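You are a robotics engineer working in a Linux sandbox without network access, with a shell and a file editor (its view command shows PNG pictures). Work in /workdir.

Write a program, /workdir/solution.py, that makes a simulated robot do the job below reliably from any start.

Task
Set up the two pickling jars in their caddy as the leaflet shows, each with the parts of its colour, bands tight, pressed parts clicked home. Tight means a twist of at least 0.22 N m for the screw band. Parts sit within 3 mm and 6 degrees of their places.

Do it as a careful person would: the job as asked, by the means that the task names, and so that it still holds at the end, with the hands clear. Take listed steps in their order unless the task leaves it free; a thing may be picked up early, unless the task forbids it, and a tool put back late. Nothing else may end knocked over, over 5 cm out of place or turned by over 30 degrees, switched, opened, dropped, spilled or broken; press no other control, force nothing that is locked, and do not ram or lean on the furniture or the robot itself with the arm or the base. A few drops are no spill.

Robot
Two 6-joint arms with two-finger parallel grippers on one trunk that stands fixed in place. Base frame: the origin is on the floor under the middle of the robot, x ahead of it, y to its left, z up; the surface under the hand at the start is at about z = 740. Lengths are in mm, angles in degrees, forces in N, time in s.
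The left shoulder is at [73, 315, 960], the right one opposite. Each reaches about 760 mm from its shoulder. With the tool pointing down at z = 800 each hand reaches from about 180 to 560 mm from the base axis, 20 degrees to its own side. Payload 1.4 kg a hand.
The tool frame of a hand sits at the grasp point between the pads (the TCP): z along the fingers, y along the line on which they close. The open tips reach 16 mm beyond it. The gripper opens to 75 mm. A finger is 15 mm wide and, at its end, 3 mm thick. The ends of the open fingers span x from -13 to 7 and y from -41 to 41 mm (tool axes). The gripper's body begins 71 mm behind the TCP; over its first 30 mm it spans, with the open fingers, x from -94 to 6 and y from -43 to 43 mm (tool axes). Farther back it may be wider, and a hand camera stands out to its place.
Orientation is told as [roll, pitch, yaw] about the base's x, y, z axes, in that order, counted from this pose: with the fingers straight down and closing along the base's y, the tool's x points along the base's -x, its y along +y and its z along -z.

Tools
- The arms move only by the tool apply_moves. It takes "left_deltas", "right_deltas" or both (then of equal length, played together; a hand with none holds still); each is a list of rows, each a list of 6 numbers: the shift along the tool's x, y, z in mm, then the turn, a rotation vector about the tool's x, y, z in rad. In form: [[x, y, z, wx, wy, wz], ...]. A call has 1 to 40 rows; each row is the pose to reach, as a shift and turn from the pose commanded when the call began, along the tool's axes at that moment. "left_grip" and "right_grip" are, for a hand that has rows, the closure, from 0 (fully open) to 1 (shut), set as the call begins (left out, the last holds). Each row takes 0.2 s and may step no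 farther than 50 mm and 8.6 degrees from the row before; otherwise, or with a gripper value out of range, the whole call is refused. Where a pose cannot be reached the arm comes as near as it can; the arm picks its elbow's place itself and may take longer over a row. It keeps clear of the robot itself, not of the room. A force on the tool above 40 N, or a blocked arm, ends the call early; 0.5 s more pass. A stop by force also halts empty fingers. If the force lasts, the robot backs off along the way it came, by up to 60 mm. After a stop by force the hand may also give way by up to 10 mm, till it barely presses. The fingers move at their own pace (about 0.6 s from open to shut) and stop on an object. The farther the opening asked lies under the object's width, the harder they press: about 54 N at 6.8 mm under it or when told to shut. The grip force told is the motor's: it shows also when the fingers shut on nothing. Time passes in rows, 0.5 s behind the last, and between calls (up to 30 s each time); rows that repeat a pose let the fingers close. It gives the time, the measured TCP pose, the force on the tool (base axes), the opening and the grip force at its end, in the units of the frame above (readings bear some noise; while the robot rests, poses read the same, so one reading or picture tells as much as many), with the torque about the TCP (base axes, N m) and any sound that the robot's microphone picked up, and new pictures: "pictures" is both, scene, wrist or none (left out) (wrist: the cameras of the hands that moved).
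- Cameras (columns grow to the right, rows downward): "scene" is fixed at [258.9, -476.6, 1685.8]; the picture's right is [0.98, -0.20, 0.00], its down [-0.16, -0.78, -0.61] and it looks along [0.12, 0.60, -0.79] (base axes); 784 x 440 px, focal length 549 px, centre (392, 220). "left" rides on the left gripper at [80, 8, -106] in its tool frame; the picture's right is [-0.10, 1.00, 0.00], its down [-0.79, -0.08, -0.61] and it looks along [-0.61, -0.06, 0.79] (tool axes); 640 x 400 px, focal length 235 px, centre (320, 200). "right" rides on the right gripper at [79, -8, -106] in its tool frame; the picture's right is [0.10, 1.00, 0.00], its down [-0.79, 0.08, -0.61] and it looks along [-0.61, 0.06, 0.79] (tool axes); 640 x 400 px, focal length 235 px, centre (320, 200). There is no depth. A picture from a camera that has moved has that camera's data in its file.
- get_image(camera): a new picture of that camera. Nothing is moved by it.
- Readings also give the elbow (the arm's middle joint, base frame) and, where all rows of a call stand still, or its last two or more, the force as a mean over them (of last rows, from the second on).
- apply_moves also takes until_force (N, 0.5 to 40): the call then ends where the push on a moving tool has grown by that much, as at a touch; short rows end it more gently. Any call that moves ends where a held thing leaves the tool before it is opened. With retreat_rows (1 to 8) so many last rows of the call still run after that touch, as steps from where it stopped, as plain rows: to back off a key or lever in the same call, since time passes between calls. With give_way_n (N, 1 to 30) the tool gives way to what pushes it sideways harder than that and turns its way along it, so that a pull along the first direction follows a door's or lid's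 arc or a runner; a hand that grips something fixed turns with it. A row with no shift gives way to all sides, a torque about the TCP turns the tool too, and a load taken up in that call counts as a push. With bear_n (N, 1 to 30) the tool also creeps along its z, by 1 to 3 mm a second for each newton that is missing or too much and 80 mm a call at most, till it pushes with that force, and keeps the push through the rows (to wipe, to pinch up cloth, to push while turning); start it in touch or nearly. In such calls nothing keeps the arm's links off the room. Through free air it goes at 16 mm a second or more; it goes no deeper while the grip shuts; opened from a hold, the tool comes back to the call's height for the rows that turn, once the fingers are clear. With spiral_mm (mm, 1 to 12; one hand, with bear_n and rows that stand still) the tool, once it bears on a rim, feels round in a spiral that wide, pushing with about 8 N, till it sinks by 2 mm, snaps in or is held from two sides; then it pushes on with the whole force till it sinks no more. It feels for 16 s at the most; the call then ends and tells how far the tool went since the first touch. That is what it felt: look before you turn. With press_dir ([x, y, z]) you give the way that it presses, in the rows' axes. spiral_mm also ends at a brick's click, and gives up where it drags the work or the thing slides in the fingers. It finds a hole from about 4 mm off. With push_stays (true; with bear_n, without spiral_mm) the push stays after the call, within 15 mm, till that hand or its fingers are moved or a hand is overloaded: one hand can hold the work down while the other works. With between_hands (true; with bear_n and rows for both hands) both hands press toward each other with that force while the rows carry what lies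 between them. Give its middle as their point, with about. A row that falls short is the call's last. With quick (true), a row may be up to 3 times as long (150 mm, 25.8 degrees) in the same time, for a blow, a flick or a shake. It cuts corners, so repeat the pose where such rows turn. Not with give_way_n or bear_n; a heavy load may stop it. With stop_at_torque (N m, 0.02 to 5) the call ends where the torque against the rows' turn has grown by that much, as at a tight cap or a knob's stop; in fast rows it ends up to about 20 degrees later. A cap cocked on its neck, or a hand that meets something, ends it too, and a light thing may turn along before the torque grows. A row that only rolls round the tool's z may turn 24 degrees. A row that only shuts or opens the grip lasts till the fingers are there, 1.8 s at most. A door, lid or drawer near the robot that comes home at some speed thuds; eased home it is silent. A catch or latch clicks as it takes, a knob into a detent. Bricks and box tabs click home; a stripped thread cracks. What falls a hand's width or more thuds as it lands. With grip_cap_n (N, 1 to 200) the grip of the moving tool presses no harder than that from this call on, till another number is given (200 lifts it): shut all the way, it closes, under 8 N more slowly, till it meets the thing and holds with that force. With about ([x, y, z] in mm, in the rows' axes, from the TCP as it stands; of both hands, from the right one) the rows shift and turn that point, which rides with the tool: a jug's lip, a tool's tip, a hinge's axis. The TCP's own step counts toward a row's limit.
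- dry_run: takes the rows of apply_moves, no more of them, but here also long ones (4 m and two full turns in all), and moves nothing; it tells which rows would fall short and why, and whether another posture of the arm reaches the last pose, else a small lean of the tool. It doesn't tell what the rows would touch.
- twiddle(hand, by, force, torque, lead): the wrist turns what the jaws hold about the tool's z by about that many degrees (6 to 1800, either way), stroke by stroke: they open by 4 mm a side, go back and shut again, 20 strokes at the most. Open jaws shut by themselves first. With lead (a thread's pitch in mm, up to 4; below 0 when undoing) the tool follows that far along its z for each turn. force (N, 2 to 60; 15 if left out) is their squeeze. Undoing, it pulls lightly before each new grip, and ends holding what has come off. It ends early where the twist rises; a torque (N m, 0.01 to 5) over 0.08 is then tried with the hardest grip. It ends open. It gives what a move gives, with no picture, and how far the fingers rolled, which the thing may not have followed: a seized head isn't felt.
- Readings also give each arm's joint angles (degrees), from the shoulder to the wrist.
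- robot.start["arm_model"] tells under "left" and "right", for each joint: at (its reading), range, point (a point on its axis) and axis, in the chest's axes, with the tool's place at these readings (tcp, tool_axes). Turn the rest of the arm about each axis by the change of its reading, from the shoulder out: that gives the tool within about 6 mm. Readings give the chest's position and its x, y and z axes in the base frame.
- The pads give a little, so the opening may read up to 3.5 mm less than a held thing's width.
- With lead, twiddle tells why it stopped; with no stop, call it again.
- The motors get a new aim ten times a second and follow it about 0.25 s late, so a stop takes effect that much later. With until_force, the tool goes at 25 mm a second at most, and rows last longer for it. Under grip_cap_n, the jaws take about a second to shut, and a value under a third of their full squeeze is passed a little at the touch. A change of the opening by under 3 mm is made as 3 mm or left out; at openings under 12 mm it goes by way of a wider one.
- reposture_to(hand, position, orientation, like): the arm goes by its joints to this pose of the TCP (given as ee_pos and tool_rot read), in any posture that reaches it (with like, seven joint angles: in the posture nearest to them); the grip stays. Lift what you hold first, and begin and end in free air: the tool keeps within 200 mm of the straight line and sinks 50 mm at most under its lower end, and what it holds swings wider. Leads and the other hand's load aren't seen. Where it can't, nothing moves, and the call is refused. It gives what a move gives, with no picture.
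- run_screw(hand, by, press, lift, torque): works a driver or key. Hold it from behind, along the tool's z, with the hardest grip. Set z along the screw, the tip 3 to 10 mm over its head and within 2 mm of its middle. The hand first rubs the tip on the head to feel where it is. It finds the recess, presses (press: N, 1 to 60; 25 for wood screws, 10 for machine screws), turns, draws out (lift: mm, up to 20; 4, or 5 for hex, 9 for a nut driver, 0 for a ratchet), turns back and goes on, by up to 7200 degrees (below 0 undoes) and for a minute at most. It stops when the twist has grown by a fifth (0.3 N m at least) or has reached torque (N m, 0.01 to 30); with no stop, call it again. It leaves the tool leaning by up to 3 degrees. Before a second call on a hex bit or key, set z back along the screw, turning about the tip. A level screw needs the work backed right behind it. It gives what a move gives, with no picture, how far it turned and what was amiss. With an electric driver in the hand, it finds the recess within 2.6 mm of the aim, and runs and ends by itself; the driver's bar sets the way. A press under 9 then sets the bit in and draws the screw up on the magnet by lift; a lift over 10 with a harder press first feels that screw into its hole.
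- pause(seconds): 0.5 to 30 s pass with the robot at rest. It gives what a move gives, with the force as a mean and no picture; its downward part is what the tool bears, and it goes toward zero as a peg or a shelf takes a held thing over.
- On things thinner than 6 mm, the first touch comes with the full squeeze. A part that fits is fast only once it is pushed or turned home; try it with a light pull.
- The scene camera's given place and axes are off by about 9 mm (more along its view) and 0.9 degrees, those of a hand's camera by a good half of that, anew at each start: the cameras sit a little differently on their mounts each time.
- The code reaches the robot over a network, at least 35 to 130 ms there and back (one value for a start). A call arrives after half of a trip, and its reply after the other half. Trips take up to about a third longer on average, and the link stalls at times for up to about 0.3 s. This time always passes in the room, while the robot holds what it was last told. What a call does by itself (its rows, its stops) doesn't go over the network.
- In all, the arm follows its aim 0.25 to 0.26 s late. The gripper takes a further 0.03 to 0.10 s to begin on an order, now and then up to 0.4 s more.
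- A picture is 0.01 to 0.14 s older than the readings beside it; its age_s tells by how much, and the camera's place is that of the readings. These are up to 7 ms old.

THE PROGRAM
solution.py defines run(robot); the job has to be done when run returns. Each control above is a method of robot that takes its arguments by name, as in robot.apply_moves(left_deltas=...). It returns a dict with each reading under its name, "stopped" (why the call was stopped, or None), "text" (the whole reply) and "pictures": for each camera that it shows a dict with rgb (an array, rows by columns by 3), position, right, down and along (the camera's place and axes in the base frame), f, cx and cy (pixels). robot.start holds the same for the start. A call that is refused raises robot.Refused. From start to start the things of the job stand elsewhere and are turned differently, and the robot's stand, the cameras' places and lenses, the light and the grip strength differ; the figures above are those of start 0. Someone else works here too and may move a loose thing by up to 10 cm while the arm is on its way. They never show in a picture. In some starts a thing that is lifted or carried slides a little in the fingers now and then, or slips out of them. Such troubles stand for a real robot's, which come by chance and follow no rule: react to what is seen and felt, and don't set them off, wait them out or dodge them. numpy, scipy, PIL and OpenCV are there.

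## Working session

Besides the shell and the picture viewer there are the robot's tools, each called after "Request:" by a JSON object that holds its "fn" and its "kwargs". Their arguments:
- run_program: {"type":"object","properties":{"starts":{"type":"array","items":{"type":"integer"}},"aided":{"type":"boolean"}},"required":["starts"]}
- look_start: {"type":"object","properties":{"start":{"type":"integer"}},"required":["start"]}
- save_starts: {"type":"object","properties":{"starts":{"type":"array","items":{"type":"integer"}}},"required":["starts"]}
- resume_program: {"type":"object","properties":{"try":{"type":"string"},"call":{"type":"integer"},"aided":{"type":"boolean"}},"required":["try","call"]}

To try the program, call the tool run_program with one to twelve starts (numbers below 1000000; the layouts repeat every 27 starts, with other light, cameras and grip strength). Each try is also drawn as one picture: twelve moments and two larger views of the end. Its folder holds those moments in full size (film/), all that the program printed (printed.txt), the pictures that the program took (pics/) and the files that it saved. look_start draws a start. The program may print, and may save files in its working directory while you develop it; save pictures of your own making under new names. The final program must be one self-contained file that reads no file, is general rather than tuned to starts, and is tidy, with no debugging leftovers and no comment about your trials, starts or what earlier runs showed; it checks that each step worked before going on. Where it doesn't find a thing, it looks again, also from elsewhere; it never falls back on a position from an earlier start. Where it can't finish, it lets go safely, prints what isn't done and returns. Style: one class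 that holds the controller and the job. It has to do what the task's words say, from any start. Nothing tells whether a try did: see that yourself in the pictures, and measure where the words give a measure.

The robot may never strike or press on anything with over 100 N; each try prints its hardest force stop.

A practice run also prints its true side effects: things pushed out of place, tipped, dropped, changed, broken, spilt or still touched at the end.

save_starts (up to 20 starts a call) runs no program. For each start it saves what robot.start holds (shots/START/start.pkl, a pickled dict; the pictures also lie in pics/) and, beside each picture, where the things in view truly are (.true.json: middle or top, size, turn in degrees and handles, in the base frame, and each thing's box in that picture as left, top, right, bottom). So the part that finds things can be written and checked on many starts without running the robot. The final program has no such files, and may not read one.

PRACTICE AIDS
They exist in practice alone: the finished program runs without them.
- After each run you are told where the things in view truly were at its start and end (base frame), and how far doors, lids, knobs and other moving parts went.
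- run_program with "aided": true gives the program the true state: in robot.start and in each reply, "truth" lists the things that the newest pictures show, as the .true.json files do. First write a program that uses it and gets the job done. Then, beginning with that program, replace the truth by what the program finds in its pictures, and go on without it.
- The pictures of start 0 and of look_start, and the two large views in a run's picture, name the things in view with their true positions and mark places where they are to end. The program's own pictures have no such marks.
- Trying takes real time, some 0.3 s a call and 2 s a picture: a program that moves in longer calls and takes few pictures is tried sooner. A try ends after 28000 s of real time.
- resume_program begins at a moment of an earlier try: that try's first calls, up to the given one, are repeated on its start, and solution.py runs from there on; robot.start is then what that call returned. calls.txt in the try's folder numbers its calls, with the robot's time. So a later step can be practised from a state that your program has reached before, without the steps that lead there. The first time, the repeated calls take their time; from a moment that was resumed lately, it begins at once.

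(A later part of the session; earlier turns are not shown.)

```bash
cd /workdir; cat src/h_work.py src/i_job.py
```

```text
    # ------------------------------------------------------------ taking

    def hold(self, arm, thing):
        """Makes a thing ride with the tool in the model, with its axis midway between the pads."""
        local, rates = self.relative(arm, thing)
        rows = rates @ self.covariance
        self.covariance[thing.slot], self.covariance[:, thing.slot] = rows, rows.T
        to_thing, skew = adjoint(inverse(local) @ frame(PAD)), abs(np.degrees(local[1, 2]))
        self.covariance[thing.slot, thing.slot] = rows @ rates.T + to_thing @ doubt((0.4, 2, 0.4), (2 + skew, 1, 1)) @ to_thing.T
        thing.parent, thing.local, thing.snags, arm.held = arm, local, 0, thing
        thing.loose = to_thing @ doubt((3, 0, 3), (skew / 2, 5, 0)) @ to_thing.T
        sideways = local[1, :3]
        points = np.array([[0, 0, apply(inverse(local), PAD[None])[0, 2] + z] for z in (-18, 18)])
        rates = np.c_[[sideways] * 2, np.cross(points, sideways)] / 0.25
        self.correct(arm, thing, Record(A=local, H=rates.T @ rates, b=-rates.T @ apply(local, points)[:, 1] / 0.25))

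    def sight(self, arm, thing):
        """Takes a picture that must not belie a thing's place."""
        if not self.confirm(self.look(arm), thing):
            raise Mishap("it isn't seen where it was")

    def close_on(self, arm, thing, grasp):
        """Brings the pads to their place on a part, and shuts them."""
        self.settle(arm, self.pose(thing) @ grasp, 1.0, 0.9)
        self.grip(arm, 0, PARTS[thing.kind].squeeze)
        if not -8 < arm.opening - thing.width < 3:
            thing.misses += 1
            raise Mishap("the fingers missed it")
        self.hold(arm, thing)

    def pick(self, arm, thing, grasp):
        """Comes down on a part from above and grips it."""
        planned, opening = self.pose(thing) @ grasp, min(thing.width + (10 if thing.parent else 16), OPEN)
        self.send(arm, [arm.command] * 2, opening)
        self.travel(arm, raised(planned, 35))
        self.sight(arm, thing)
        tool = self.pose(thing) @ grasp
        q = self.joints_to(arm, raised(tool, np.array([0, 15, 30])))
        gap = self.clearance(arm, q, hand_balls(opening), [thing], [None] + ancestors(thing.parent)).min()
        if gap < 1 or length(pose_to_step(inverse(planned) @ tool) / [15, 15, 15, 0.3, 0.3, 0.3]) > 1:
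            raise Mishap("things stand otherwise than planned")
        self.settle(arm, raised(tool, 30), 3, 10)
        self.glide(arm, raised(tool, 5))
        self.sight(arm, thing)
        self.close_on(arm, thing, grasp)

    def lift(self, arm, rise):
        arm.load = -PARTS[arm.held.kind].weight * UP
        self.glide(arm, raised(self.pose(arm), rise))
        self.sight(arm, arm.held)

    # ------------------------------------------------------------ placing

    def seat_of(self, thing):
        """The thing that a part belongs on, and its pose there."""
        part = PARTS[thing.kind]
        support = next(t for t in self.things if t.kind == part.on and (t is self.caddy or t.jar == thing.jar))
        return support, frame((POCKETS[thing.jar] if thing.kind == "jar" else 0, 0, part.height))

    def offset(self, thing):
        """A part's pose, counted from its seat."""
        support, seat = self.seat_of(thing)
        return inverse(self.pose(support) @ seat) @ self.pose(thing)

    def seated(self, thing):
        """Whether a part is in its seat, though perhaps not yet pressed or screwed home."""
        T, part = self.offset(thing), PARTS[thing.kind]
        aside = length(apply(T, thing.form.middle[None])[0, :2])
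        if thing.kind in FASTENED:
            return thing.fast or aside < 6.5 and -5 < T[2, 3] < part.stays and tilt(T) < 11
        return (aside < (2.8 if part.push else 2.3) and -4 < T[2, 3] < (part.stays if thing.parent in self.arms else 2.8)
                and tilt(T) < 5.5 and not (thing.form.turns and T[0, 0] < np.cos(0.1)))

    def aim(self, arm, seat, planned):
        """The tool's pose that brings the held thing to a seat; a round thing is turned as planned."""
        local = arm.held.local
        if not arm.held.form.turns:
            R = (inverse(seat) @ planned @ local)[:3, :3]
            seat = seat @ standing(np.arctan2(R[1, 0] - R[0, 1], R[0, 0] + R[1, 1]))
        return seat @ inverse(local)

    def pushing(self, arm, force, twist=0.0):
        """The command that presses the held thing down where it is."""
        middle = apply(self.pose(arm.held), arm.held.form.middle[None])[0]
        return arm.q + arm.bias + self.yielding(arm, -force * UP, middle, twist)

    def relax(self, arm):
        """Takes the command back to where the arm is, so that it presses on nothing."""
        self.send(arm, np.linspace(arm.command, arm.q + arm.bias, 4)[1:])

    def jostle(self, thing):
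        """Takes into the model that work on a part may have shifted its jar in the pocket, and the caddy."""
        for other in ancestors(self.seat_of(thing)[0]):
            shift, turn = {"jar": (0.4, 0.8), "caddy": (0.3, 0.1)}.get(other.kind, (0, 0))
            self.covariance[other.slot, other.slot] += doubt((shift, shift, 0), (0, 0, turn))

    def bear(self, arm, force):
        """Lets the held thing sink under a light push."""
        goal = self.pushing(arm, force)
        self.send(arm, [*np.linspace(arm.command, goal, 4)[1:], goal, goal])
        self.relax(arm)

    def let_go(self, arm, spare):
        thing, arm.held, arm.load = arm.held, None, np.zeros(3)
        self.grip(arm, min(thing.width + spare, OPEN))

    def set_down(self, arm, spot, planned):
        """Sets the held part on a free spot of the table."""
        thing = arm.held
        self.travel(arm, raised(self.aim(arm, spot, planned), 25))
        self.confirm(self.look(arm), thing)
        self.settle(arm, raised(self.aim(arm, spot, planned), 6), 3, 3)
        self.settle(arm, raised(self.aim(arm, spot, planned), -0.5), 3, 1.5, 2)
        self.bear(arm, 1)
        self.put_on_table(thing, frame((self.pose(thing) - spot)[:3, 3] * [1, 1, 0]) @ spot, 2, 5)
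        thing.upset = abs(tilt(spot) - PARTS[thing.kind].tilts[0]) > 1
        self.let_go(arm, 16)
        self.withdraw(arm)
        if thing.upset:
            self.lose(thing)
        else:
            self.sight(arm, thing)

    def insert(self, arm, planned):
        """Lines the held part up over the mouth of its seat and lowers it in."""
        thing, part = arm.held, PARTS[arm.held.kind]
        support, seat = self.seat_of(thing)

        def over(height):
            return self.aim(arm, self.pose(support) @ seat @ frame(height * UP), planned)

        def line_up(height):
            for _ in range(4):
                self.settle(arm, over(height), 0.7, 1.5)
                self.sight(arm, thing)
                if length(self.offset(thing)[:2, 3]) < 0.9:
                    break

        def sink(height):
            self.glide(arm, over(height), 5)
            for force in (3, 6):
                if self.offset(thing)[2, 3] > height + 3:
                    self.bear(arm, force)
                    self.jostle(thing)
            return self.offset(thing)[2, 3] < height + 3

        before = self.pose(support)[:3, 3]
        self.travel(arm, over(part.depth + 18))
        view = self.look(arm)
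        if not self.confirm(view, self.caddy) or length(self.pose(support)[:3, 3] - before) > 15:
            raise Mishap("its seat isn't where it was")
        if not self.confirm(view, thing):
            raise Mishap("it isn't seen between the fingers")
        for _ in range(4):
            self.settle(arm, over(part.depth + 9), 2, 4)
            line_up(part.depth + 3.5)
            steps = np.linspace(max(part.depth - 8, part.rest), part.rest, 1 + int(part.depth - part.rest) // 10)
            if all(sink(height) for height in steps):
                if part.push:
                    self.bear(arm, part.push)
                elif thing.kind not in FASTENED:
                    line_up(part.rest)
                return
        raise Mishap("it doesn't go in")

    def leave(self, arm):
        """Lets go of a part in its seat, and looks how it sits."""
        thing = arm.held
        (support, seat), T = self.seat_of(thing), self.offset(thing)
        height = min(T[2, 3], PARTS["band"].rest) if thing.kind == "band" and not thing.fast else 0
        self.attach(thing, support, seat @ frame([*np.clip(T[:2, 3], -1, 1), height], spin(2, heading(T[:3, 0]))),
                    doubt((1, 1, 1.5), (1.5, 1.5, 2 * bool(thing.form.turns))), doubt((3, 3, 5), (5, 5, 0)))
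        thing.upset = False
        self.jostle(thing)
        self.let_go(arm, 10)
        self.withdraw(arm)
        self.confirm(self.look(arm), thing)
        thing.misses = int(not thing.seen)

    def pin(self, thing):
        """Takes into the model that a part which is home has only a little play."""
        support, seat = self.seat_of(thing)
        play = 2.0 if thing.kind in ("weight", "bell") else 0.7 if thing.kind == "jar" else 0.4
        H = np.linalg.inv(doubt((play, play, 0.3), (0.4, 0.4, 1.5 if thing.form.turns else 1e3)))
        home = seat if thing.form.turns else seat @ standing(heading(self.offset(thing)[:3, 0]))
        self.correct(support, thing, Record(A=home, H=H, b=np.zeros(6)))
        thing.loose, thing.done = doubt((1, 1, 0), (0, 0, 2)) * (thing.kind == "jar"), True

    # ------------------------------------------------------------ fastening

    def press(self, arm):
        """Presses on the held part, harder each time, until it clicks."""
        self.grip(arm, 0, 45)
        for force in (12, 17, 22, 26, 30):
            ramp_up = np.linspace(arm.q + arm.bias, self.pushing(arm, force), 6)
            self.send(arm, [*ramp_up[1:], *ramp_up[[-1, -1]], *ramp_up[-2::-2], ramp_up[0]])
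            if arm.held.fast:
                break
        self.relax(arm)

    def swing(self, arm, band, sense):
        """The postures of a turn about a band's axis, as far as the way is clear."""
        support, seat = self.seat_of(band)
        axis = self.pose(support) @ seat
        tools = axis @ standing(sense * np.radians(np.arange(2.5, 101, 2.5))) @ inverse(axis) @ self.pose(arm)
        q = self.joints_to(arm, tools)
        gap = self.clearance(arm, q, hand_balls(OPEN), [band], ancestors(support))
        spare = np.min([joint_margin(arm.geometry, q) - 0.08, (gap - 6) / 200, 0.8 - abs(q[:, 4]), 1.8 - abs(q[:, 5])], axis=0)
        return q[np.logical_and.accumulate((spare > 0) | (np.diff(spare, append=-9) > 0.001) & (gap > 2))]

    def tight(self, arm):
        """Twists the held band with a bounded torque, and tells whether it stands up to that."""
        for turn in range(10):
            goal = self.pushing(arm, 3, -TIGHT - 0.2)
            self.send(arm, [(arm.command + goal) / 2, goal, goal, goal])
            twist = arm.moment[2]
            if twist > TIGHT or turn > 2 and twist < 0.15:
                break
        self.relax(arm)
        return twist > TIGHT

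    def tighten(self, arm):
        """Screws the held band down, stroke by stroke."""
        band = arm.held
        support, seat = self.seat_of(band)
        for _ in range(20):
            q = self.swing(arm, band, -1)
            if len(q) > 2:
                lead = self.pushing(arm, 3) - arm.q + FRICTION * np.clip(np.diff(q, axis=0, prepend=[arm.q]) / 0.004, -1, 1)
                self.send(arm, np.linspace(arm.command, arm.q + lead[0], 3)[1:])
                if self.send(arm, q + lead, stop_at_torque=0.15)["stopped"] or arm.moment[2] > 0.15:
                    band.fast = self.tight(arm)
                    if band.fast:
                        return
                    continue
                self.relax(arm)
            pitch, height = np.radians(lean(inverse(band.local))), self.offset(band)[2, 3]
            self.attach(band, support, seat @ frame(height * UP), doubt((0.4, 0.4, 1.5), (1, 1, 0)), doubt((2, 2, 3), 2))
            self.jostle(band)
            self.let_go(arm, OPEN)
            q = self.swing(arm, band, 1)
            if len(q) < 6:
                raise Mishap("there is no room to turn it")
            self.follow(arm, q[::-4][::-1], 20)
            self.sight(arm, band)
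            tool = inverse(self.pose(band)) @ self.pose(arm)
            self.close_on(arm, band, hand_pose(pad_height(band, pitch) * UP, heading(tool[:3, 1]) - np.pi / 2, pitch))
        raise Mishap("it doesn't get tight")

    # ------------------------------------------------------------ the steps

    def peek(self, arm, x, y, z, yaw, pitch):
        """A picture from a pose that is given for the left arm and mirrored for the right one."""
        self.travel(arm, hand_pose((x, y * arm.outward, z), np.radians(yaw) * arm.outward, np.radians(pitch)))
        return self.new_view(arm, self.robot.get_image(camera=arm.side)["pictures"][arm.side])

    def survey(self):
        """Looks over the table with both hands and builds the model."""
        for arm in self.arms:
            self.park(arm)
        views = []
        for shift in (0, 45):
            views += [self.peek(arm, x, y + shift, z + shift / 2, *rest) for arm in self.arms for x, y, z, *rest in INNER_VIEWS]
            self.map_table(views)
            self.return_to_present()
            for arm in self.arms[::-1]:
                end = (arm.outward * MAP[self.on_table(MAP) > 0][:, 1]).max() if len(self.table_edges) else 0
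                views += [self.peek(arm, x, np.clip(end - 130, 300, y) - shift, *rest) for x, y, *rest in OUTER_VIEWS]
            self.make_sense(views)
            self.return_to_present()
            if self.caddy.known:
                return self.seek(self.caddy)

    def search(self, thing, everywhere):
        """Looks for a missing thing where it was last, and then, if asked, all over the table."""
        cells = MAP[20:51:30, 10::22].reshape(-1, 3)
        cells = sorted(cells[self.on_table(cells) > 0], key=lambda cell: -cell[1] * self.active.outward)
        last = [thing.local[:3, 3]] * 3 if thing.local[2, 3] else []
        eyes = []
        for point in last + cells * (everywhere or not last):
            if not thing.known:
                self.inspect(point, eyes)
        thing.sought = True

    def find_label(self, jar):
        """Looks at a jar's doubtful faces until it is clear which one bears the label."""
        def appeal(eye):
            way = apply(inverse(self.pose(jar)), eye[None])[0] - LABEL[2] * UP
            facing = spin(2, np.arange(4) * np.pi / 2) @ [0, -1, 0] @ way / length(way)
            return 3 * (ramp(facing, 0.25, 0.55) * ramp(jar.faces, -1.5, 0)).sum()

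        eyes = []
        while not self.face_label(jar) and len(eyes) < 3 and jar.known:
            self.inspect(self.pose(jar)[:3, 3] + LABEL[2] * UP, eyes, appeal)

    def identify(self, thing):
        """Finds out from two close pictures how a fallen part lies."""
        eyes = []
        views = [self.inspect(self.middle(thing), eyes) for _ in range(2)]
        poses = frame([*self.middle(thing)[:2], TABLE]) @ stances(thing.kind, True)
        scores = np.zeros(len(poses))
        for view in views:
            self.recall(view)
            for i, pose in enumerate(poses):
                self.put_on_table(thing, pose, 3, 8)
                A, rates = self.relative(view.arm.camera, thing)
                fitted = fit(view, thing.form, thing.shade, A, A, rates @ self.covariance @ rates.T,
                             lambda points, A: self.visible(view, thing, points, A))
                scores[i] += fitted.merit if fitted else 0
        self.put_on_table(thing, poses[scores.argmax()], 3, 8)
        thing.upset = abs(tilt(thing.local) - PARTS[thing.kind].tilts[0]) > 1
        for view in views:
            self.recall(view)
            self.observe(view, thing)
        self.return_to_present()

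    def seek(self, thing):
        """Makes sure of the places of the caddy and of a part, and looks briefly for whatever else is missing."""
        needed = [self.caddy] + ancestors(thing)
        for other in (self.caddy, thing):
            eyes = []
            for _ in range(3):
                if other.known and other.misses and other.parent not in self.arms:
                    self.confirm(self.inspect(self.middle(other), eyes), other)
        for lost in self.missing():
            if lost in needed or not lost.sought:
                self.search(lost, lost in needed)
        if thing.known and thing.upset and thing.parent is None:
            self.identify(thing)
        if thing.kind == "jar" and thing.parent is None:
            self.find_label(thing)
        if not thing.known or not self.caddy.known:
            raise DeadEnd("it can't be found")

    def advance(self, thing, away=False):
        """Takes a part one leg further on its way, and fastens it once it is in its seat."""
        part = PARTS[thing.kind]
        if thing.fast:
            return self.leave(thing.parent) if thing.parent in self.arms else self.pin(thing)
        self.seek(thing)
        arm, seated = thing.parent, self.seated(thing)
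        if arm not in self.arms:
            if seated and thing.kind not in FASTENED:
                return self.pin(thing)
            leg, rise = self.plan(thing, away), part.depth - part.rest + 15 if thing.parent else 35
            if np.isinf(leg.cost):
                raise DeadEnd("there is no way to take it there")
            arm = leg.arm
            self.pick(arm, thing, leg.grasp)
            if not seated:
                self.lift(arm, rise)
        if not seated:
            if thing.kind == "jar":
                self.face_label(thing)
            leg = self.plan(thing, away or thing.snags > 1)
            if np.isinf(leg.cost):
                raise Mishap("it can't be taken on with this grasp")
            if leg.spot is not None:
                return self.set_down(arm, leg.spot, leg.tool)
            self.insert(arm, leg.tool)
        if thing.kind in FASTENED and not thing.fast and abs(lean(self.pose(arm))) < 63:
            (self.tighten if thing.kind == "band" else self.press)(arm)
        if thing.kind in FASTENED and not self.seated(thing):
            raise Mishap("it doesn't go home")
        self.leave(arm)

    def recover(self):
        """After a mishap: finds out what the hand holds, leaves it if it stands firm, and takes the hand clear."""
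        arm = self.active
        self.relax(arm)
        thing = arm.held
        if thing:
            thing.snags += 1
            self.grip(arm, 0, PARTS[thing.kind].squeeze)
            gone, T = arm.opening < thing.width - 9, self.offset(thing)
            if self.seated(thing) or gone and length(T[:2, 3]) < 15 and tilt(T) < 15:
                self.leave(arm)
            elif gone:
                self.lose(thing)
                self.let_go(arm, 10)
                if thing is self.tamper and length(thing.local[:2, 3] - self.holder.local[:2, 3]) < 20:
                    self.stand_tamper()
                    thing.misses = 1
        elif arm.shut:
            self.grip(arm, min(arm.opening + 10, OPEN))
        self.withdraw(arm)

    def persist(self, label, action, finished, attempts):
        """Repeats an action until it is finished, and recovers from each mishap on the way."""
        for arm in self.arms:
            arm.shunned = []
        for _ in range(attempts):
            if finished():
                break
            try:
                action()
            except DeadEnd as mishap:
                print(f"{label}: {mishap}")
                break
            except (Mishap, self.robot.Refused) as mishap:
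                print(f"{label}: {mishap}")
                self.active.shunned.append(self.active.goal)
                for _ in range(3):
                    with suppress(Mishap, self.robot.Refused):
                        self.recover()
                        break

    def put_away(self, thing):
        leg = self.plan(thing, away=True)
        if np.isinf(leg.cost):
            raise DeadEnd("there is no place to put it down")
        self.set_down(thing.parent, leg.spot, leg.tool)

    def handle(self, thing, early=False):
        """Works on a part until it is home or, if early, until it lies within easy reach; ends with empty hands."""
        def finished():
            return not (thing.parent in self.arms or thing.known and self.barred(thing)) if early else thing.done

        self.persist(title(thing), lambda: self.advance(thing, early), finished, 6 if early else 16)
        self.persist(title(thing), lambda: self.put_away(thing), lambda: thing.parent not in self.arms, 4)

    def steps(self):
        """The parts in the leaflet's order, step by step, those of the farther jar first."""
        pockets = {colour: apply(self.pose(self.caddy), np.array([[x, 0, 0]]))[0] for colour, x in POCKETS.items()}
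        for kind in STACK:
            pair = [thing for thing in self.things if thing.kind == kind]
            if kind in PLAIN:
                pair.sort(key=lambda thing: thing.local[1, 3])
                for thing, colour in zip(pair, sorted(COLOURS, key=lambda colour: pockets[colour][1])):
                    thing.jar = colour
            yield sorted(pair, key=lambda thing: -pockets[thing.jar][0])
        yield [self.tamper]

    def work(self):
        self.persist("survey", self.survey, lambda: self.caddy.known, 3)
        steps = list(self.steps()) if self.caddy.known else []
        self.order = sum(steps, [])
        for thing in self.order[:1:-1]:
            self.handle(thing, early=True)
        for step in steps:
            for thing in step * 2:
                if not any(arm.held for arm in self.arms):
                    self.handle(thing)
            if not all(thing.done for thing in step):
                break
        for arm in self.arms:
            self.persist("withdrawing", lambda: self.park(arm), lambda: not arm.out, 4)
        left = [title(thing) for thing in self.things if thing.kind in PARTS and not thing.done]
        print("Not done: " + ", ".join(left) if left else "Both jars are set up.")


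def run(robot):
    Pickler(robot).work()
```

```bash
cd /workdir; cat dev/lab.py; cat dev/sv.py; cat dev/sum.sh; cat build.sh; cat solution.py; ls dev runs
```

```text
"""Development wrapper: logs, keeps pictures with overlays, pickles the state for resume_program."""
import os
os.environ['OMP_NUM_THREADS']=os.environ['OPENBLAS_NUM_THREADS']='1'
import sys, pickle, time, traceback, zlib
sys.path.insert(0,'/workdir/dev')
from show import *
class Counter:
    def __init__(s,robot,n=0): s.r=robot; s.n=n; s.start=robot.start; s.Refused=robot.Refused; s.last=None; s.t=0
    def __getattr__(s,name):
        f=getattr(s.r,name)
        def g(**kw):
            s.n+=1; rep=f(**kw); s.last=rep; s.t=rep.get("t",s.t)
            extra=[l for l in rep['text'].split('\n') if not l.startswith(('t:','left_','right_','chest','left joints','right joints','stops so far'))]
            if extra and name!='get_image': log(f'   [{s.n}]',' | '.join(extra)[:300])
            return rep
        return g
def log(*a):
    with open('log.txt','a') as f: print(*a,file=f)
def name(t): return f"{(t.jar or '')[:1]}.{t.kind}"
def off(c,t):
    T=c.offset(t); return f"{T[:3,3].round(1)} tilt {np.degrees(np.arccos(min(T[2,2],1))):.1f}"
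def traced(fn):
    def g(s,*a,**k):
        n=s.robot.n; r=getattr(Pickler,fn)(s,*a,**k); arm=s.active
        if fn!='settle' or s.verbose>1: log(f'  {fn} [{n}-{s.robot.n}]',*[x for x in a if isinstance(x,(int,float))],'off '+off(s,arm.held) if arm.held and length(s.offset(arm.held)[:3,3])<70 else '','F',arm.force.round(1),'Mz',arm.moment[2],'w',arm.opening,*([r] if isinstance(r,(bool,np.bool_)) else []))
        return r
    return g
class Lab(Pickler):
    verbose=1
    def state(s):
        r=s.robot; s.robot=None; s.calls=r.n; F=[t.form for t in s.things]
        for t in s.things: t.form=None
        b=pickle.dumps(s); s.robot=r
        for t,f in zip(s.things,F): t.form=f
        return b
    def save(s,tag): open(f'state_{s.robot.n}.pkl','wb').write(s.state()); log(f'== {tag} at call {s.robot.n} t {s.robot.t} real {time.time()%1e5:.0f}')
    @staticmethod
    def thaw(b):
        s=pickle.loads(b)
        for t in s.things: t.form=SHAPES[t.kind]
        for a in s.arms: a.fingers.form=SHAPES['fingers']
        if not hasattr(s,"chance"): s.chance=np.random.default_rng(0)
        if not hasattr(s,"order"): s.order=[]
        for t in s.things:
            for k,v in dict(upset=False,snags=0,righting=False,width=PARTS[t.kind].width if t.kind in PARTS else 0).items(): t.__dict__.setdefault(k,v)
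        for a in s.arms:
            a.geometry.limits[2,0]=np.radians(-71)
            for k,v in dict(shut=False,goal=np.zeros(6),shunned=[]).items(): a.__dict__.setdefault(k,v)
        return s
    @staticmethod
    def load(run,n,robot):
        s=Lab.thaw(open(glob.glob(f'/workdir/runs/{run}/state_{n}.pkl')[0],'rb').read()); s.robot=Counter(robot,s.calls); return s
    def new_view(s,arm,picture):
        if s.robot is not None and hasattr(s.robot,'n'):
            pic=dict(picture); pic['rgb']=cv2.imencode('.png',pic['rgb'])[1]
            pickle.dump((zlib.compress(s.state(),1),arm.side,pic),open(f'look_{s.robot.n}.pkl','wb'))
        return super().new_view(arm,picture)
    def look(s,arm):
        was=[t.known for t in s.things]; v=super().look(arm); n=s.robot.n
        tcp=s.pose(arm)[:3,3]; near=[t for t in s.things if t.seen is False or t.seen and length(apply(s.pose(t),t.form.middle[None])[0]-tcp)<90]
        log(f'   look {n}:',*[f"{name(t)}{'' if t.seen else '!'}({t.fitted.count},{t.fitted.coloured:.2f},{t.fitted.support:.2f})" for t in near if t.fitted], *(['off',off(s,arm.held)] if arm.held and length(s.offset(arm.held)[:3,3])<70 else []),
            *[f"{'FOUND' if t.known else 'LOST'} {name(t)} {s.pose(t)[:3,3].round()}" for t,w in zip(s.things,was) if t.known!=w])
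        return v
    def glide(s,arm,goal,*a,**k):
        rep=super().glide(arm,goal,*a,**k); T=s.pose(arm)
        if s.verbose>1: log(f'    glide {s.robot.n} miss',T[:3,3]-goal[:3,3],np.degrees(length(pose_to_step(inverse(T)@goal)[3:])).round(1),'F',arm.force)
        return rep
    def plan(s,thing,away=False):
        t=time.process_time(); leg=super().plan(thing,away); T=s.pose(thing)@leg.grasp
        f=lambda T:f"{T[:3,3].round()} yaw {np.degrees(heading(T[:3,1]))-90:.0f} lean {np.degrees(np.arctan2(T[2,0],-T[2,2])):.0f}"
        if not getattr(s,'quiet',0): log(f' plan {name(thing)} {leg.arm.side} cost {leg.cost:.1f} {f(T) if not leg.arm.held else "held"} -> {"RELAY" if leg.spot is not None else "seat"} {f(leg.tool)} ({time.process_time()-t:.1f}s)')
        return leg
    def survey(s):
        if s.caddy.known: return
        super().survey(); log('survey missing',[name(t) for t in s.missing()],'table',s.table_edges[:,2],*[f'{name(t)}{s.pose(t)[:2,3].round()}' for t in s.things],[t.faces.round(1) for t in s.things[:2]])
    def handle(s,thing,early=False):
        if not (early and any(t.done for t in s.things)): super().handle(thing,early)
    def barred(s,thing):
        q=getattr(s,'quiet',0); s.quiet=True; r=super().barred(thing); s.quiet=q
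        if r: log('BARRED',name(thing))
        return r
    def identify(s,thing):
        super().identify(thing); log(f'IDENTIFIED [{s.robot.n}]',name(thing),s.middle(thing).round(),'tilt',tilt(thing.local).round(),'yaw',np.degrees(heading(thing.local[:3,2])).round())
    def steps(s):
        if s.order: return [s.order[i:i+2] for i in range(0,len(s.order),2)]
        return super().steps()
    def advance(s,thing,away=False):
        s.save(name(thing))
        try: return super().advance(thing,away)
        except Mishap as e: log(f'MISHAP [{s.robot.n}] {name(thing)}: {e}',[f.name for f in traceback.extract_tb(e.__traceback__)][2:]); raise
    def pin(s,thing): log(f' DONE {name(thing)} {off(s,thing)}',thing.faces.round(1) if thing.kind=='jar' else ''); super().pin(thing)
    def inspect(s,point,*a): log('  inspect',point.round()); return super().inspect(point,*a)
    def get(s,kind,jar=None): return next(t for t in s.things if t.kind==kind and t.jar==jar)
    def work(s):
        super().work(); s.save('end'); log('cpu',time.process_time())
    for fn in ('bear','press','tight','tighten','leave','close_on','insert','set_down','recover','settle'): locals()[fn]=traced(fn)
def replay(run,n):
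    b,side,pic=pickle.load(open(glob.glob(f'/workdir/runs/{run}/look_{n}.pkl')[0],'rb')); c=Lab.thaw(zlib.decompress(b)); pic['rgb']=cv2.imdecode(pic['rgb'],1)
    arm=c.arms[SIDES.index(side)]; v=c.new_view(arm,pic); return c,arm,v
# sv.py RUN : replays the survey of a Lab run with the present code, draws overlays
from lab import *
def survey_views(run):
    first=min(int(f.split('_')[-1][:-4]) for f in glob.glob(f'/workdir/runs/{run}/state_*.pkl'))
    ns=sorted(n for n in (int(f.split('_')[-1][:-4]) for f in glob.glob(f'/workdir/runs/{run}/look_*.pkl')) if n<=first)
    c=None; views=[]
    for n in ns:
        b,side,pic=pickle.load(open(f'/workdir/runs/{run}/look_{n}.pkl','rb')); s=Lab.thaw(zlib.decompress(b)); pic['rgb']=cv2.imdecode(pic['rgb'],1)
        if c is None:
            c=s
            for a in c.arms: a.green=np.array([0,-.18,4.7])
            for t in c.things: t.sought=False
        i=SIDES.index(side); a=c.arms[i]; c.assume(a,s.arms[i].q,s.arms[i].slack); a.opening=s.arms[i].opening
        views.append(c.new_view(a,pic))
    return c,views
if __name__=='__main__':
    run=sys.argv[1]; c,views=survey_views(run); c.make_sense(views); compare(c,truth(int(run.split('start')[1])))
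    print([name(t) for t in c.missing()],*[f'{name(t)}{c.pose(t)[:2,3].round()}' for t in c.things])
    ims=[]
    for v in views: c.observe_all(v); ims.append(overlay(c,v,1))
    sheet(ims,3)
#!/bin/sh
# sum.sh RUN : mishaps and oddities of each start
for d in /workdir/runs/$1_start*; do echo "#### $(basename $d) $(tail -2 $d/log.txt | tr '\n' ' ') | $(tail -1 $d/printed.txt)"; grep -E 'MISHAP|LOST|FOUND|out of reach|stopped|survey missing \[.[^]]|heard.*(thud|crack)' $d/log.txt | sed -E 's/^ +look ([0-9]+):.*((LOST|FOUND).*)/  look \1 \2/; s/ table \[.*//; s/; the commanded pose is now the measured one//' | cut -c1-${2:-170} | head -${3:-25}; done
#!/bin/sh
cat /workdir/src/[a-z]_*.py > /workdir/dev/job.py
import sys; sys.path.insert(0,'/workdir/dev')
from lab import *
def run(robot): Lab(Counter(robot)).work()
dev:
A.txt
B.txt
__pycache__
arm1.py
arm2.py
arm3.py
arm4.py
ba.pkl
ba.py
cal1.py
close.py
crop.py
ed.py
ex.py
fing.py
geo.json
id1.py
id2.py
id3.py
id4.py
job.py
k2.py
keep.py
keep2.py
kin.py
lab.py
labels.pkl
o0.txt
o27.txt
poses_005_start0.pkl
poses_005_start27.pkl
show.py
sim.py
sum.sh
sv.py
t1.py
t2.py
t3.py
t4.py
t5.py
t_dbg.py
t_dbg2.py
t_f.py
t_jar.py
t_jar2.py
t_jar3.py
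t_label.py
t_label2.py
t_pre.py
t_survey.py
t_w.py
vis.py
why.py

runs:
003_start0
004_start0
005_start0
005_start27
006_start0
007_start0
007_start54
008_start0
009_start0
009_start1
010_start0
010_start28
010_start29
010_start30
010_start31
010_start32
011_start4
012_start4
013_start4
014_start4
015_start4
016_start4
017_start4
018_start4
019_start4
020_start1
020_start4
021_start1
021_start4
022_start1
022_start2
023_start1
024_start1
024_start13
024_start19
024_start2
024_start25
024_start3
024_start6
024_start7
025_start0
025_start1
025_start2
025_start3
025_start4
025_start5
025_start6
025_start7
025_start8
026_start10
026_start11
026_start12
026_start14
026_start15
026_start16
026_start8
026_start9
027_start17
027_start18
027_start20
027_start21
027_start22
027_start23
027_start24
027_start26
028_start28
028_start29
028_start32
028_start33
028_start34
028_start35
028_start37
028_start46
```

```bash
cd /workdir; ./build.sh; cat dev/show.py; cat dev/sim.py; cat dev/why.py; cat dev/A.txt dev/B.txt; cat dev/ed.py; cat dev/crop.py; cat dev/t5.py
```

```text
import numpy as np, cv2, json, glob
import job; from job import *
np.set_printoptions(precision=2,suppress=True,linewidth=200)
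def overlay(c,view,k=2,gamma=.75):
    cam=c.recall(view); im=cv2.resize((255*(view.rgb/255.)**gamma).astype(np.uint8),None,fx=k,fy=k,interpolation=cv2.INTER_CUBIC)
    def dots(uv,col):
        for p in uv: cv2.circle(im,tuple(np.rint((p+.5)*k-.5).astype(int).tolist()),1 if k>2 else 0,col,-1)
    for t in c.things+([view.arm.fingers] if view.opening>74 else []):
        if getattr(t,'known',True):
            A=inverse(cam)@c.pose(t); eye=inverse(A)[:3,3]
            X,_=edges(view,t.form,A); ok=c.visible(view,t,X,A)
            dots(project(view,apply(A,X[ok])),{True:(0,255,255),False:(255,0,0),None:(255,255,0)}[getattr(t,'seen',True)])
    if c.leaflet is not None:
        X=np.vstack([np.linspace(a,b,50) for a,b in zip(LEAFLET,np.roll(LEAFLET,1,0))]); P=apply(inverse(cam)@c.leaflet,X); dots(project(view,P[in_sight(view,P)]),(0,0,255))
    X=MAP[abs(c.on_table(MAP))<5] if len(c.table_edges) else MAP[0,:0]; P=apply(inverse(cam),X); dots(project(view,P[in_sight(view,P)]),(255,0,255))
    return np.ascontiguousarray(im[::-1,::-1])
def sheet(ims,cols,path='/workdir/v/a.png'):
    ims=list(ims)
    while len(ims)%cols: ims.append(ims[0]*0)
    cv2.imwrite(path,np.vstack([np.hstack(ims[i:i+cols]) for i in range(0,len(ims),cols)])[...,::-1])
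NAMES={'jar caddy':('caddy',None),'cabbage jar':('jar','purple'),'carrot jar':('jar','orange'),'pickle weight':('weight',None),'float bell':('bell',None),'wooden tamper':('tamper',None),'screw band':('band',None),'airlock rest':('block',None)}
for col in COLOURS:
    for n,k in (('jar lid','lid'),('grommet','grommet'),('airlock','airlock'),('dust cap','cap')): NAMES[f'{col} {n}']=(k,col)
def truth(start):
    out={}
    for f in glob.glob(f'/workdir/shots/{start%27}/pics/*.true.json'):
        for t in json.load(open(f))['things']: out[(t['name'],tuple(t['centre']))]=t
    return list(out.values())
def compare(c,things):
    A=[];B=[];N=[];Y=[]
    for t in things:
        if t['name'] not in NAMES: print('??',t['name']); continue
        cand=[x for x in c.things if x.known and (x.kind,None if x.kind in PLAIN else x.jar)==NAMES[t['name']]]
        if not cand: print('MISSING',t['name'],t['centre']); continue
        mids=[apply(c.pose(x),x.form.middle[None])[0] for x in cand]; i=np.argmin([length(m-t['centre']) for m in mids])
        if length(mids[i]-t['centre'])>45: print('WRONG',t['name'],t['centre'],mids[i]); continue
        A.append(mids[i]);B.append(t['centre']);N.append(t['name']); T=c.pose(cand[i])
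        if cand[i].kind in('jar','caddy','airlock'): Y.append((t['name'],np.degrees(heading(-T[:3,2] if cand[i].kind=='airlock' else T[:3,0]))-t['yaw'],cand[i].faces.round(1).tolist() if cand[i].kind=='jar' else ''))
    A=np.array(A)[:,:2]@[1,1j];B=np.array(B)[:,:2]@[1,1j]; a=np.angle(np.sum((B-B.mean())*np.conj(A-A.mean()))); E=abs((A-A.mean())*np.exp(1j*a)-(B-B.mean()))
    print(f'  shift {abs(A.mean()-B.mean()):.1f} rot {np.degrees(a):.2f} rms {np.sqrt((E**2).mean()):.2f} max {E.max():.1f} {N[E.argmax()]};',*[f'{n.split()[0][:3]}.{n.split()[-1][:3]} {(y+np.degrees(a)+180)%360-180:.0f}{f}' for n,y,f in Y])
# sim.py RUN.. : plan-only walk through the job from a post-survey model
from lab import *
import lab,re
lab.log=lambda *a:None
class Sim(Lab):
    def move(s,thing,away):
        for leg_no in range(5):
            leg=s.plan(thing,away); T=s.pose(thing)@leg.grasp
            s.out.append(f"{'EARLY ' if away else ''}{name(thing)}:{leg.arm.side[0]}{leg.cost:.0f}" + ('R' if leg.spot is not None else '') + (f"({lean(T):.0f}r{np.degrees(np.arcsin(T[2,1])):.0f},{lean(leg.tool):.0f})" if leg.cost>11 else ''))
            if np.isinf(leg.cost): s.out[-1]+=f" DEAD reached={leg.reached} {s.middle(thing).round()}"; 
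            else:
                arm=leg.arm; thing.width=PARTS[thing.kind].width; arm.opening=thing.width
                rise=PARTS[thing.kind].depth+18 if leg.spot is None else 25
                for a in s.arms: a.q=s.joints_to(a,hand_pose((235,400*a.outward,985),.5*a.outward,0.))
                try:
                    arm.opening=min(thing.width+16,75); q=s.joints_to(arm,raised(T,35)); s.route(arm,q); arm.q=q; arm.opening=thing.width
                    keep=thing.parent,thing.local; thing.parent,thing.local,arm.held=arm,inverse(leg.grasp),thing
                    s.route(arm,s.joints_to(arm,raised(leg.tool,rise)))
                except Mishap as e: s.out[-1]+=' NOPATH'
                arm.held=None
            if leg.spot is None or np.isinf(leg.cost):
                if away: return
                thing.parent,thing.local=s.seat_of(thing); thing.done=True
                if thing.kind in('airlock',): 
                    leg=s.plan(thing); s.out.append(f'press{leg.cost:.0f}({lean(leg.tool):.0f})')
                return
            thing.parent,thing.local=None,leg.spot
            if away: return
for run in sys.argv[1:]:
    f=sorted(glob.glob(f'/workdir/runs/{run}/state_*.pkl'),key=lambda f:int(f.split('_')[-1][:-4]))[0]
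    s=Lab.thaw(open(f,'rb').read()); s.__class__=Sim; s.out=[]; s.quiet=True; t0=time.time()
    s.order=[]; s.order=sum(s.steps(),[])
    for t in s.order[:1:-1]:
        if t.known and s.barred(t): s.move(t,True)
    for t in s.order:
        if t.known: s.move(t,False)
        else: s.out.append(name(t)+' UNKNOWN'); t.parent,t.local=s.seat_of(t); t.done=True
    print('##',run,f'{time.time()-t0:.0f}s caddy',s.middle(s.caddy).round()[:2],' '.join(o for o in s.out if 'EARLY' in o or 'DEAD' in o or 'NOPATH' in o or 'UNK' in o or '(' in o and not re.match('press[0-5][(]',o)),'relays',sum('R' in o.split(':')[-1] for o in s.out),flush=True)
from lab import *
def first(run):
    f=sorted(glob.glob(f'/workdir/runs/{run}/state_*.pkl'),key=lambda f:int(f.split('_')[-1][:-4]))[0]
    s=Lab.thaw(open(f,'rb').read()); s.order=[]; s.order=sum(s.steps(),[]); s.quiet=True; return s
def plot(s,k=.55):
    im=np.full((int(900*k),int(1700*k),3),255,np.uint8); px=lambda P:np.int32(np.c_[(850-P[:,1])*k,(950-P[:,0])*k])
    for t in s.things:
        if t.known:
            P=px(apply(s.pose(t),corners(t.form))); cv2.fillConvexPoly(im,cv2.convexHull(P),{'purple':(150,0,150),'orange':(255,140,0)}.get(t.jar if t.kind not in PLAIN else 0,(170,150,120))); cv2.putText(im,t.kind[:4],tuple(P.mean(0).astype(int).tolist()),0,.4,(0,0,0))
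    cv2.polylines(im,[px(apply(s.leaflet,LEAFLET))],True,(0,0,255))
    for a in s.arms:
        c=px(s.pose(a.base)[None,:3,3])[0]; cv2.circle(im,tuple(c.tolist()),4,(0,0,0),-1); cv2.circle(im,tuple(c.tolist()),int(660*k),(200,200,200))
    return im
if __name__=='__main__':
  ims=[]
  for arg in sys.argv[1:]:
    run,nm=arg.split(':'); s=first(run); t=next(t for t in s.things if name(t)==nm); t.width=PARTS[t.kind].width; ims.append(plot(s))
    for arm in s.arms:
        rows=[]
        for yaw in range(-180,180,5):
            for p in range(-60,1,5):
                T=hand_pose(s.pose(t)[:3,3]+pad_height(t,np.radians(p))*UP,np.radians(yaw),np.radians(p))
                q=s.joints_to(arm,raised(T,np.array([0,35.]))); m=np.degrees(joint_margin(arm.geometry,q).min())
                if m>4:
                    b=hand_balls(min(t.width+16,75)); g=s.clearance(arm,q,b,[t],[None],True).min()
                    who=[name(o) for o in s.things if o is not t and s.clearance(arm,q,b,[x for x in s.things if x is not o],[None],True).min()<g+.01]
                    rows.append((round(g,1),round(m,1),yaw,p,who if len(who)<3 else 'env'))
        print(arg,arm.side,'r',length((s.middle(t)-s.pose(arm.base)[:3,3])[:2]).round(),sorted(rows,reverse=True)[:5])
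  sheet(ims,2)
025_start0 025_start2 025_start4 025_start6 026_start8 026_start10 026_start12 026_start14 026_start16 027_start18 027_start20 027_start22 027_start24 027_start26
025_start1 025_start3 025_start5 025_start7 026_start9 026_start11 024_start13 026_start15 027_start17 024_start19 027_start21 027_start23 024_start25
def sub(f,a,b,n=1):
    s=open(f'/workdir/src/{f}.py').read(); assert s.count(a)>=1,(f,a); assert n==0 or s.count(a)==n,(f,a,s.count(a)); open(f'/workdir/src/{f}.py','w').write(s.replace(a,b))
def between(f,a,b,new):
    s=open(f'/workdir/src/{f}.py').read(); i=s.index(a); j=s.index(b,i+1) if b else len(s); open(f'/workdir/src/{f}.py','w').write(s[:i]+new+s[j:])
# crop.py RUN x,y,w,h[,k] N...   overlays of looks, replayed with the present code
from lab import *
box=list(map(int,sys.argv[2].split(','))); k=box[4] if len(box)>4 else 3; ims=[]
for n in sys.argv[3:]:
    run,n=n.split(':') if ':' in n else (sys.argv[1],n)
    c,arm,v=replay(run,n); c.observe_all(v); c.follow_changes(v)
    im=overlay(c,v,k)[box[1]:box[1]+box[3],box[0]:box[0]+box[2]].copy(); cv2.putText(im,n,(5,20),0,.7,(255,255,255),2); ims.append(im)
sheet(ims,min(len(ims),max(1,1930//box[2])))
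from lab import *
for spec in sys.argv[1:]:
    run,a,b=spec.split(':')
    for n in sorted(int(f.split('_')[-1][:-4]) for f in glob.glob(f'/workdir/runs/{run}/look_*.pkl')):
        if int(a)<=n<=int(b):
            c,arm,v=replay(run,n); L={t:t.local for t in c.things}; c.observe_all(v)
            for t in c.things:
                if t.kind in PARTS and t.known and not t.done and t.parent is not None and t.parent is not c.holder and t.seen is not None and t.fitted:
                    d=pose_to_step(inverse(L[t])@t.local)
                    if not t.seen or t.fitted.merit<.12 or length(d[:3])>1.5: print(run[-2:],n,name(t),'held' if t.parent in c.arms else 'seat',t.seen,t.fitted.count,f'sup {t.fitted.support:.2f} merit {t.fitted.merit:.2f} moved {length(d[:3]):.1f} {np.degrees(length(d[3:])):.1f}')
```

```bash
cd /workdir/dev; time (for r in 028_start37 026_start8; do echo "== $r"; python sv.py $r; done)
```

```text
== 028_start37
  shift 4.5 rot -0.23 rms 1.06 max 1.9 purple airlock; jar.cad -0 cab.jar -177[0.0, -2.0, 0.0, 0.0] car.jar 179[0.0, -4.0, 4.0, -4.0] pur.air -0
[] p.jar[227. 447.] o.jar[ 337. -314.] p.weight[323. -94.] o.weight[190. 313.] p.lid[349. 403.] o.lid[ 254. -222.] p.band[522.  55.] o.band[560. 484.] p.grommet[253. 264.] o.grommet[ 229. -122.] p.airlock[391. 569.] o.airlock[ 573. -131.] p.bell[504. 365.] o.bell[232. 117.] p.cap[351. 514.] o.cap[223. -46.] .caddy[366. 169.] .tamper[249. 208.] .holder[249. 207.] .block[ 456. -146.] .block[454. 456.]
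== 026_start8
WRONG purple airlock [509.0, 438.0, 756.0] [341.59 661.64 756.49]
MISSING purple dust cap [362.0, 646.0, 747.0]
  shift 13.2 rot -0.83 rms 2.05 max 3.9 cabbage jar; jar.cad -0 cab.jar 90[0.0, 0.0, -4.0, 1.5] car.jar 89[0.0, -3.0, -4.0, 4.0]
['p.cap'] p.jar[384. 563.] o.jar[616. 230.] p.weight[392. -32.] o.weight[319.  61.] p.lid[383. 302.] o.lid[ 340. -139.] p.band[444.  54.] o.band[659. 583.] p.grommet[363. 453.] o.grommet[678. -45.] p.airlock[349. 633.] o.airlock[ 477. -165.] p.bell[408. 442.] o.bell[624. 116.] p.cap[0. 0.] o.cap[ 460. -101.] .caddy[486. 262.] .tamper[325. 216.] .holder[325. 216.] .block[541. 563.] .block[550. -42.]
real	0m46.197s
user	0m44.943s
sys	0m1.023s
```

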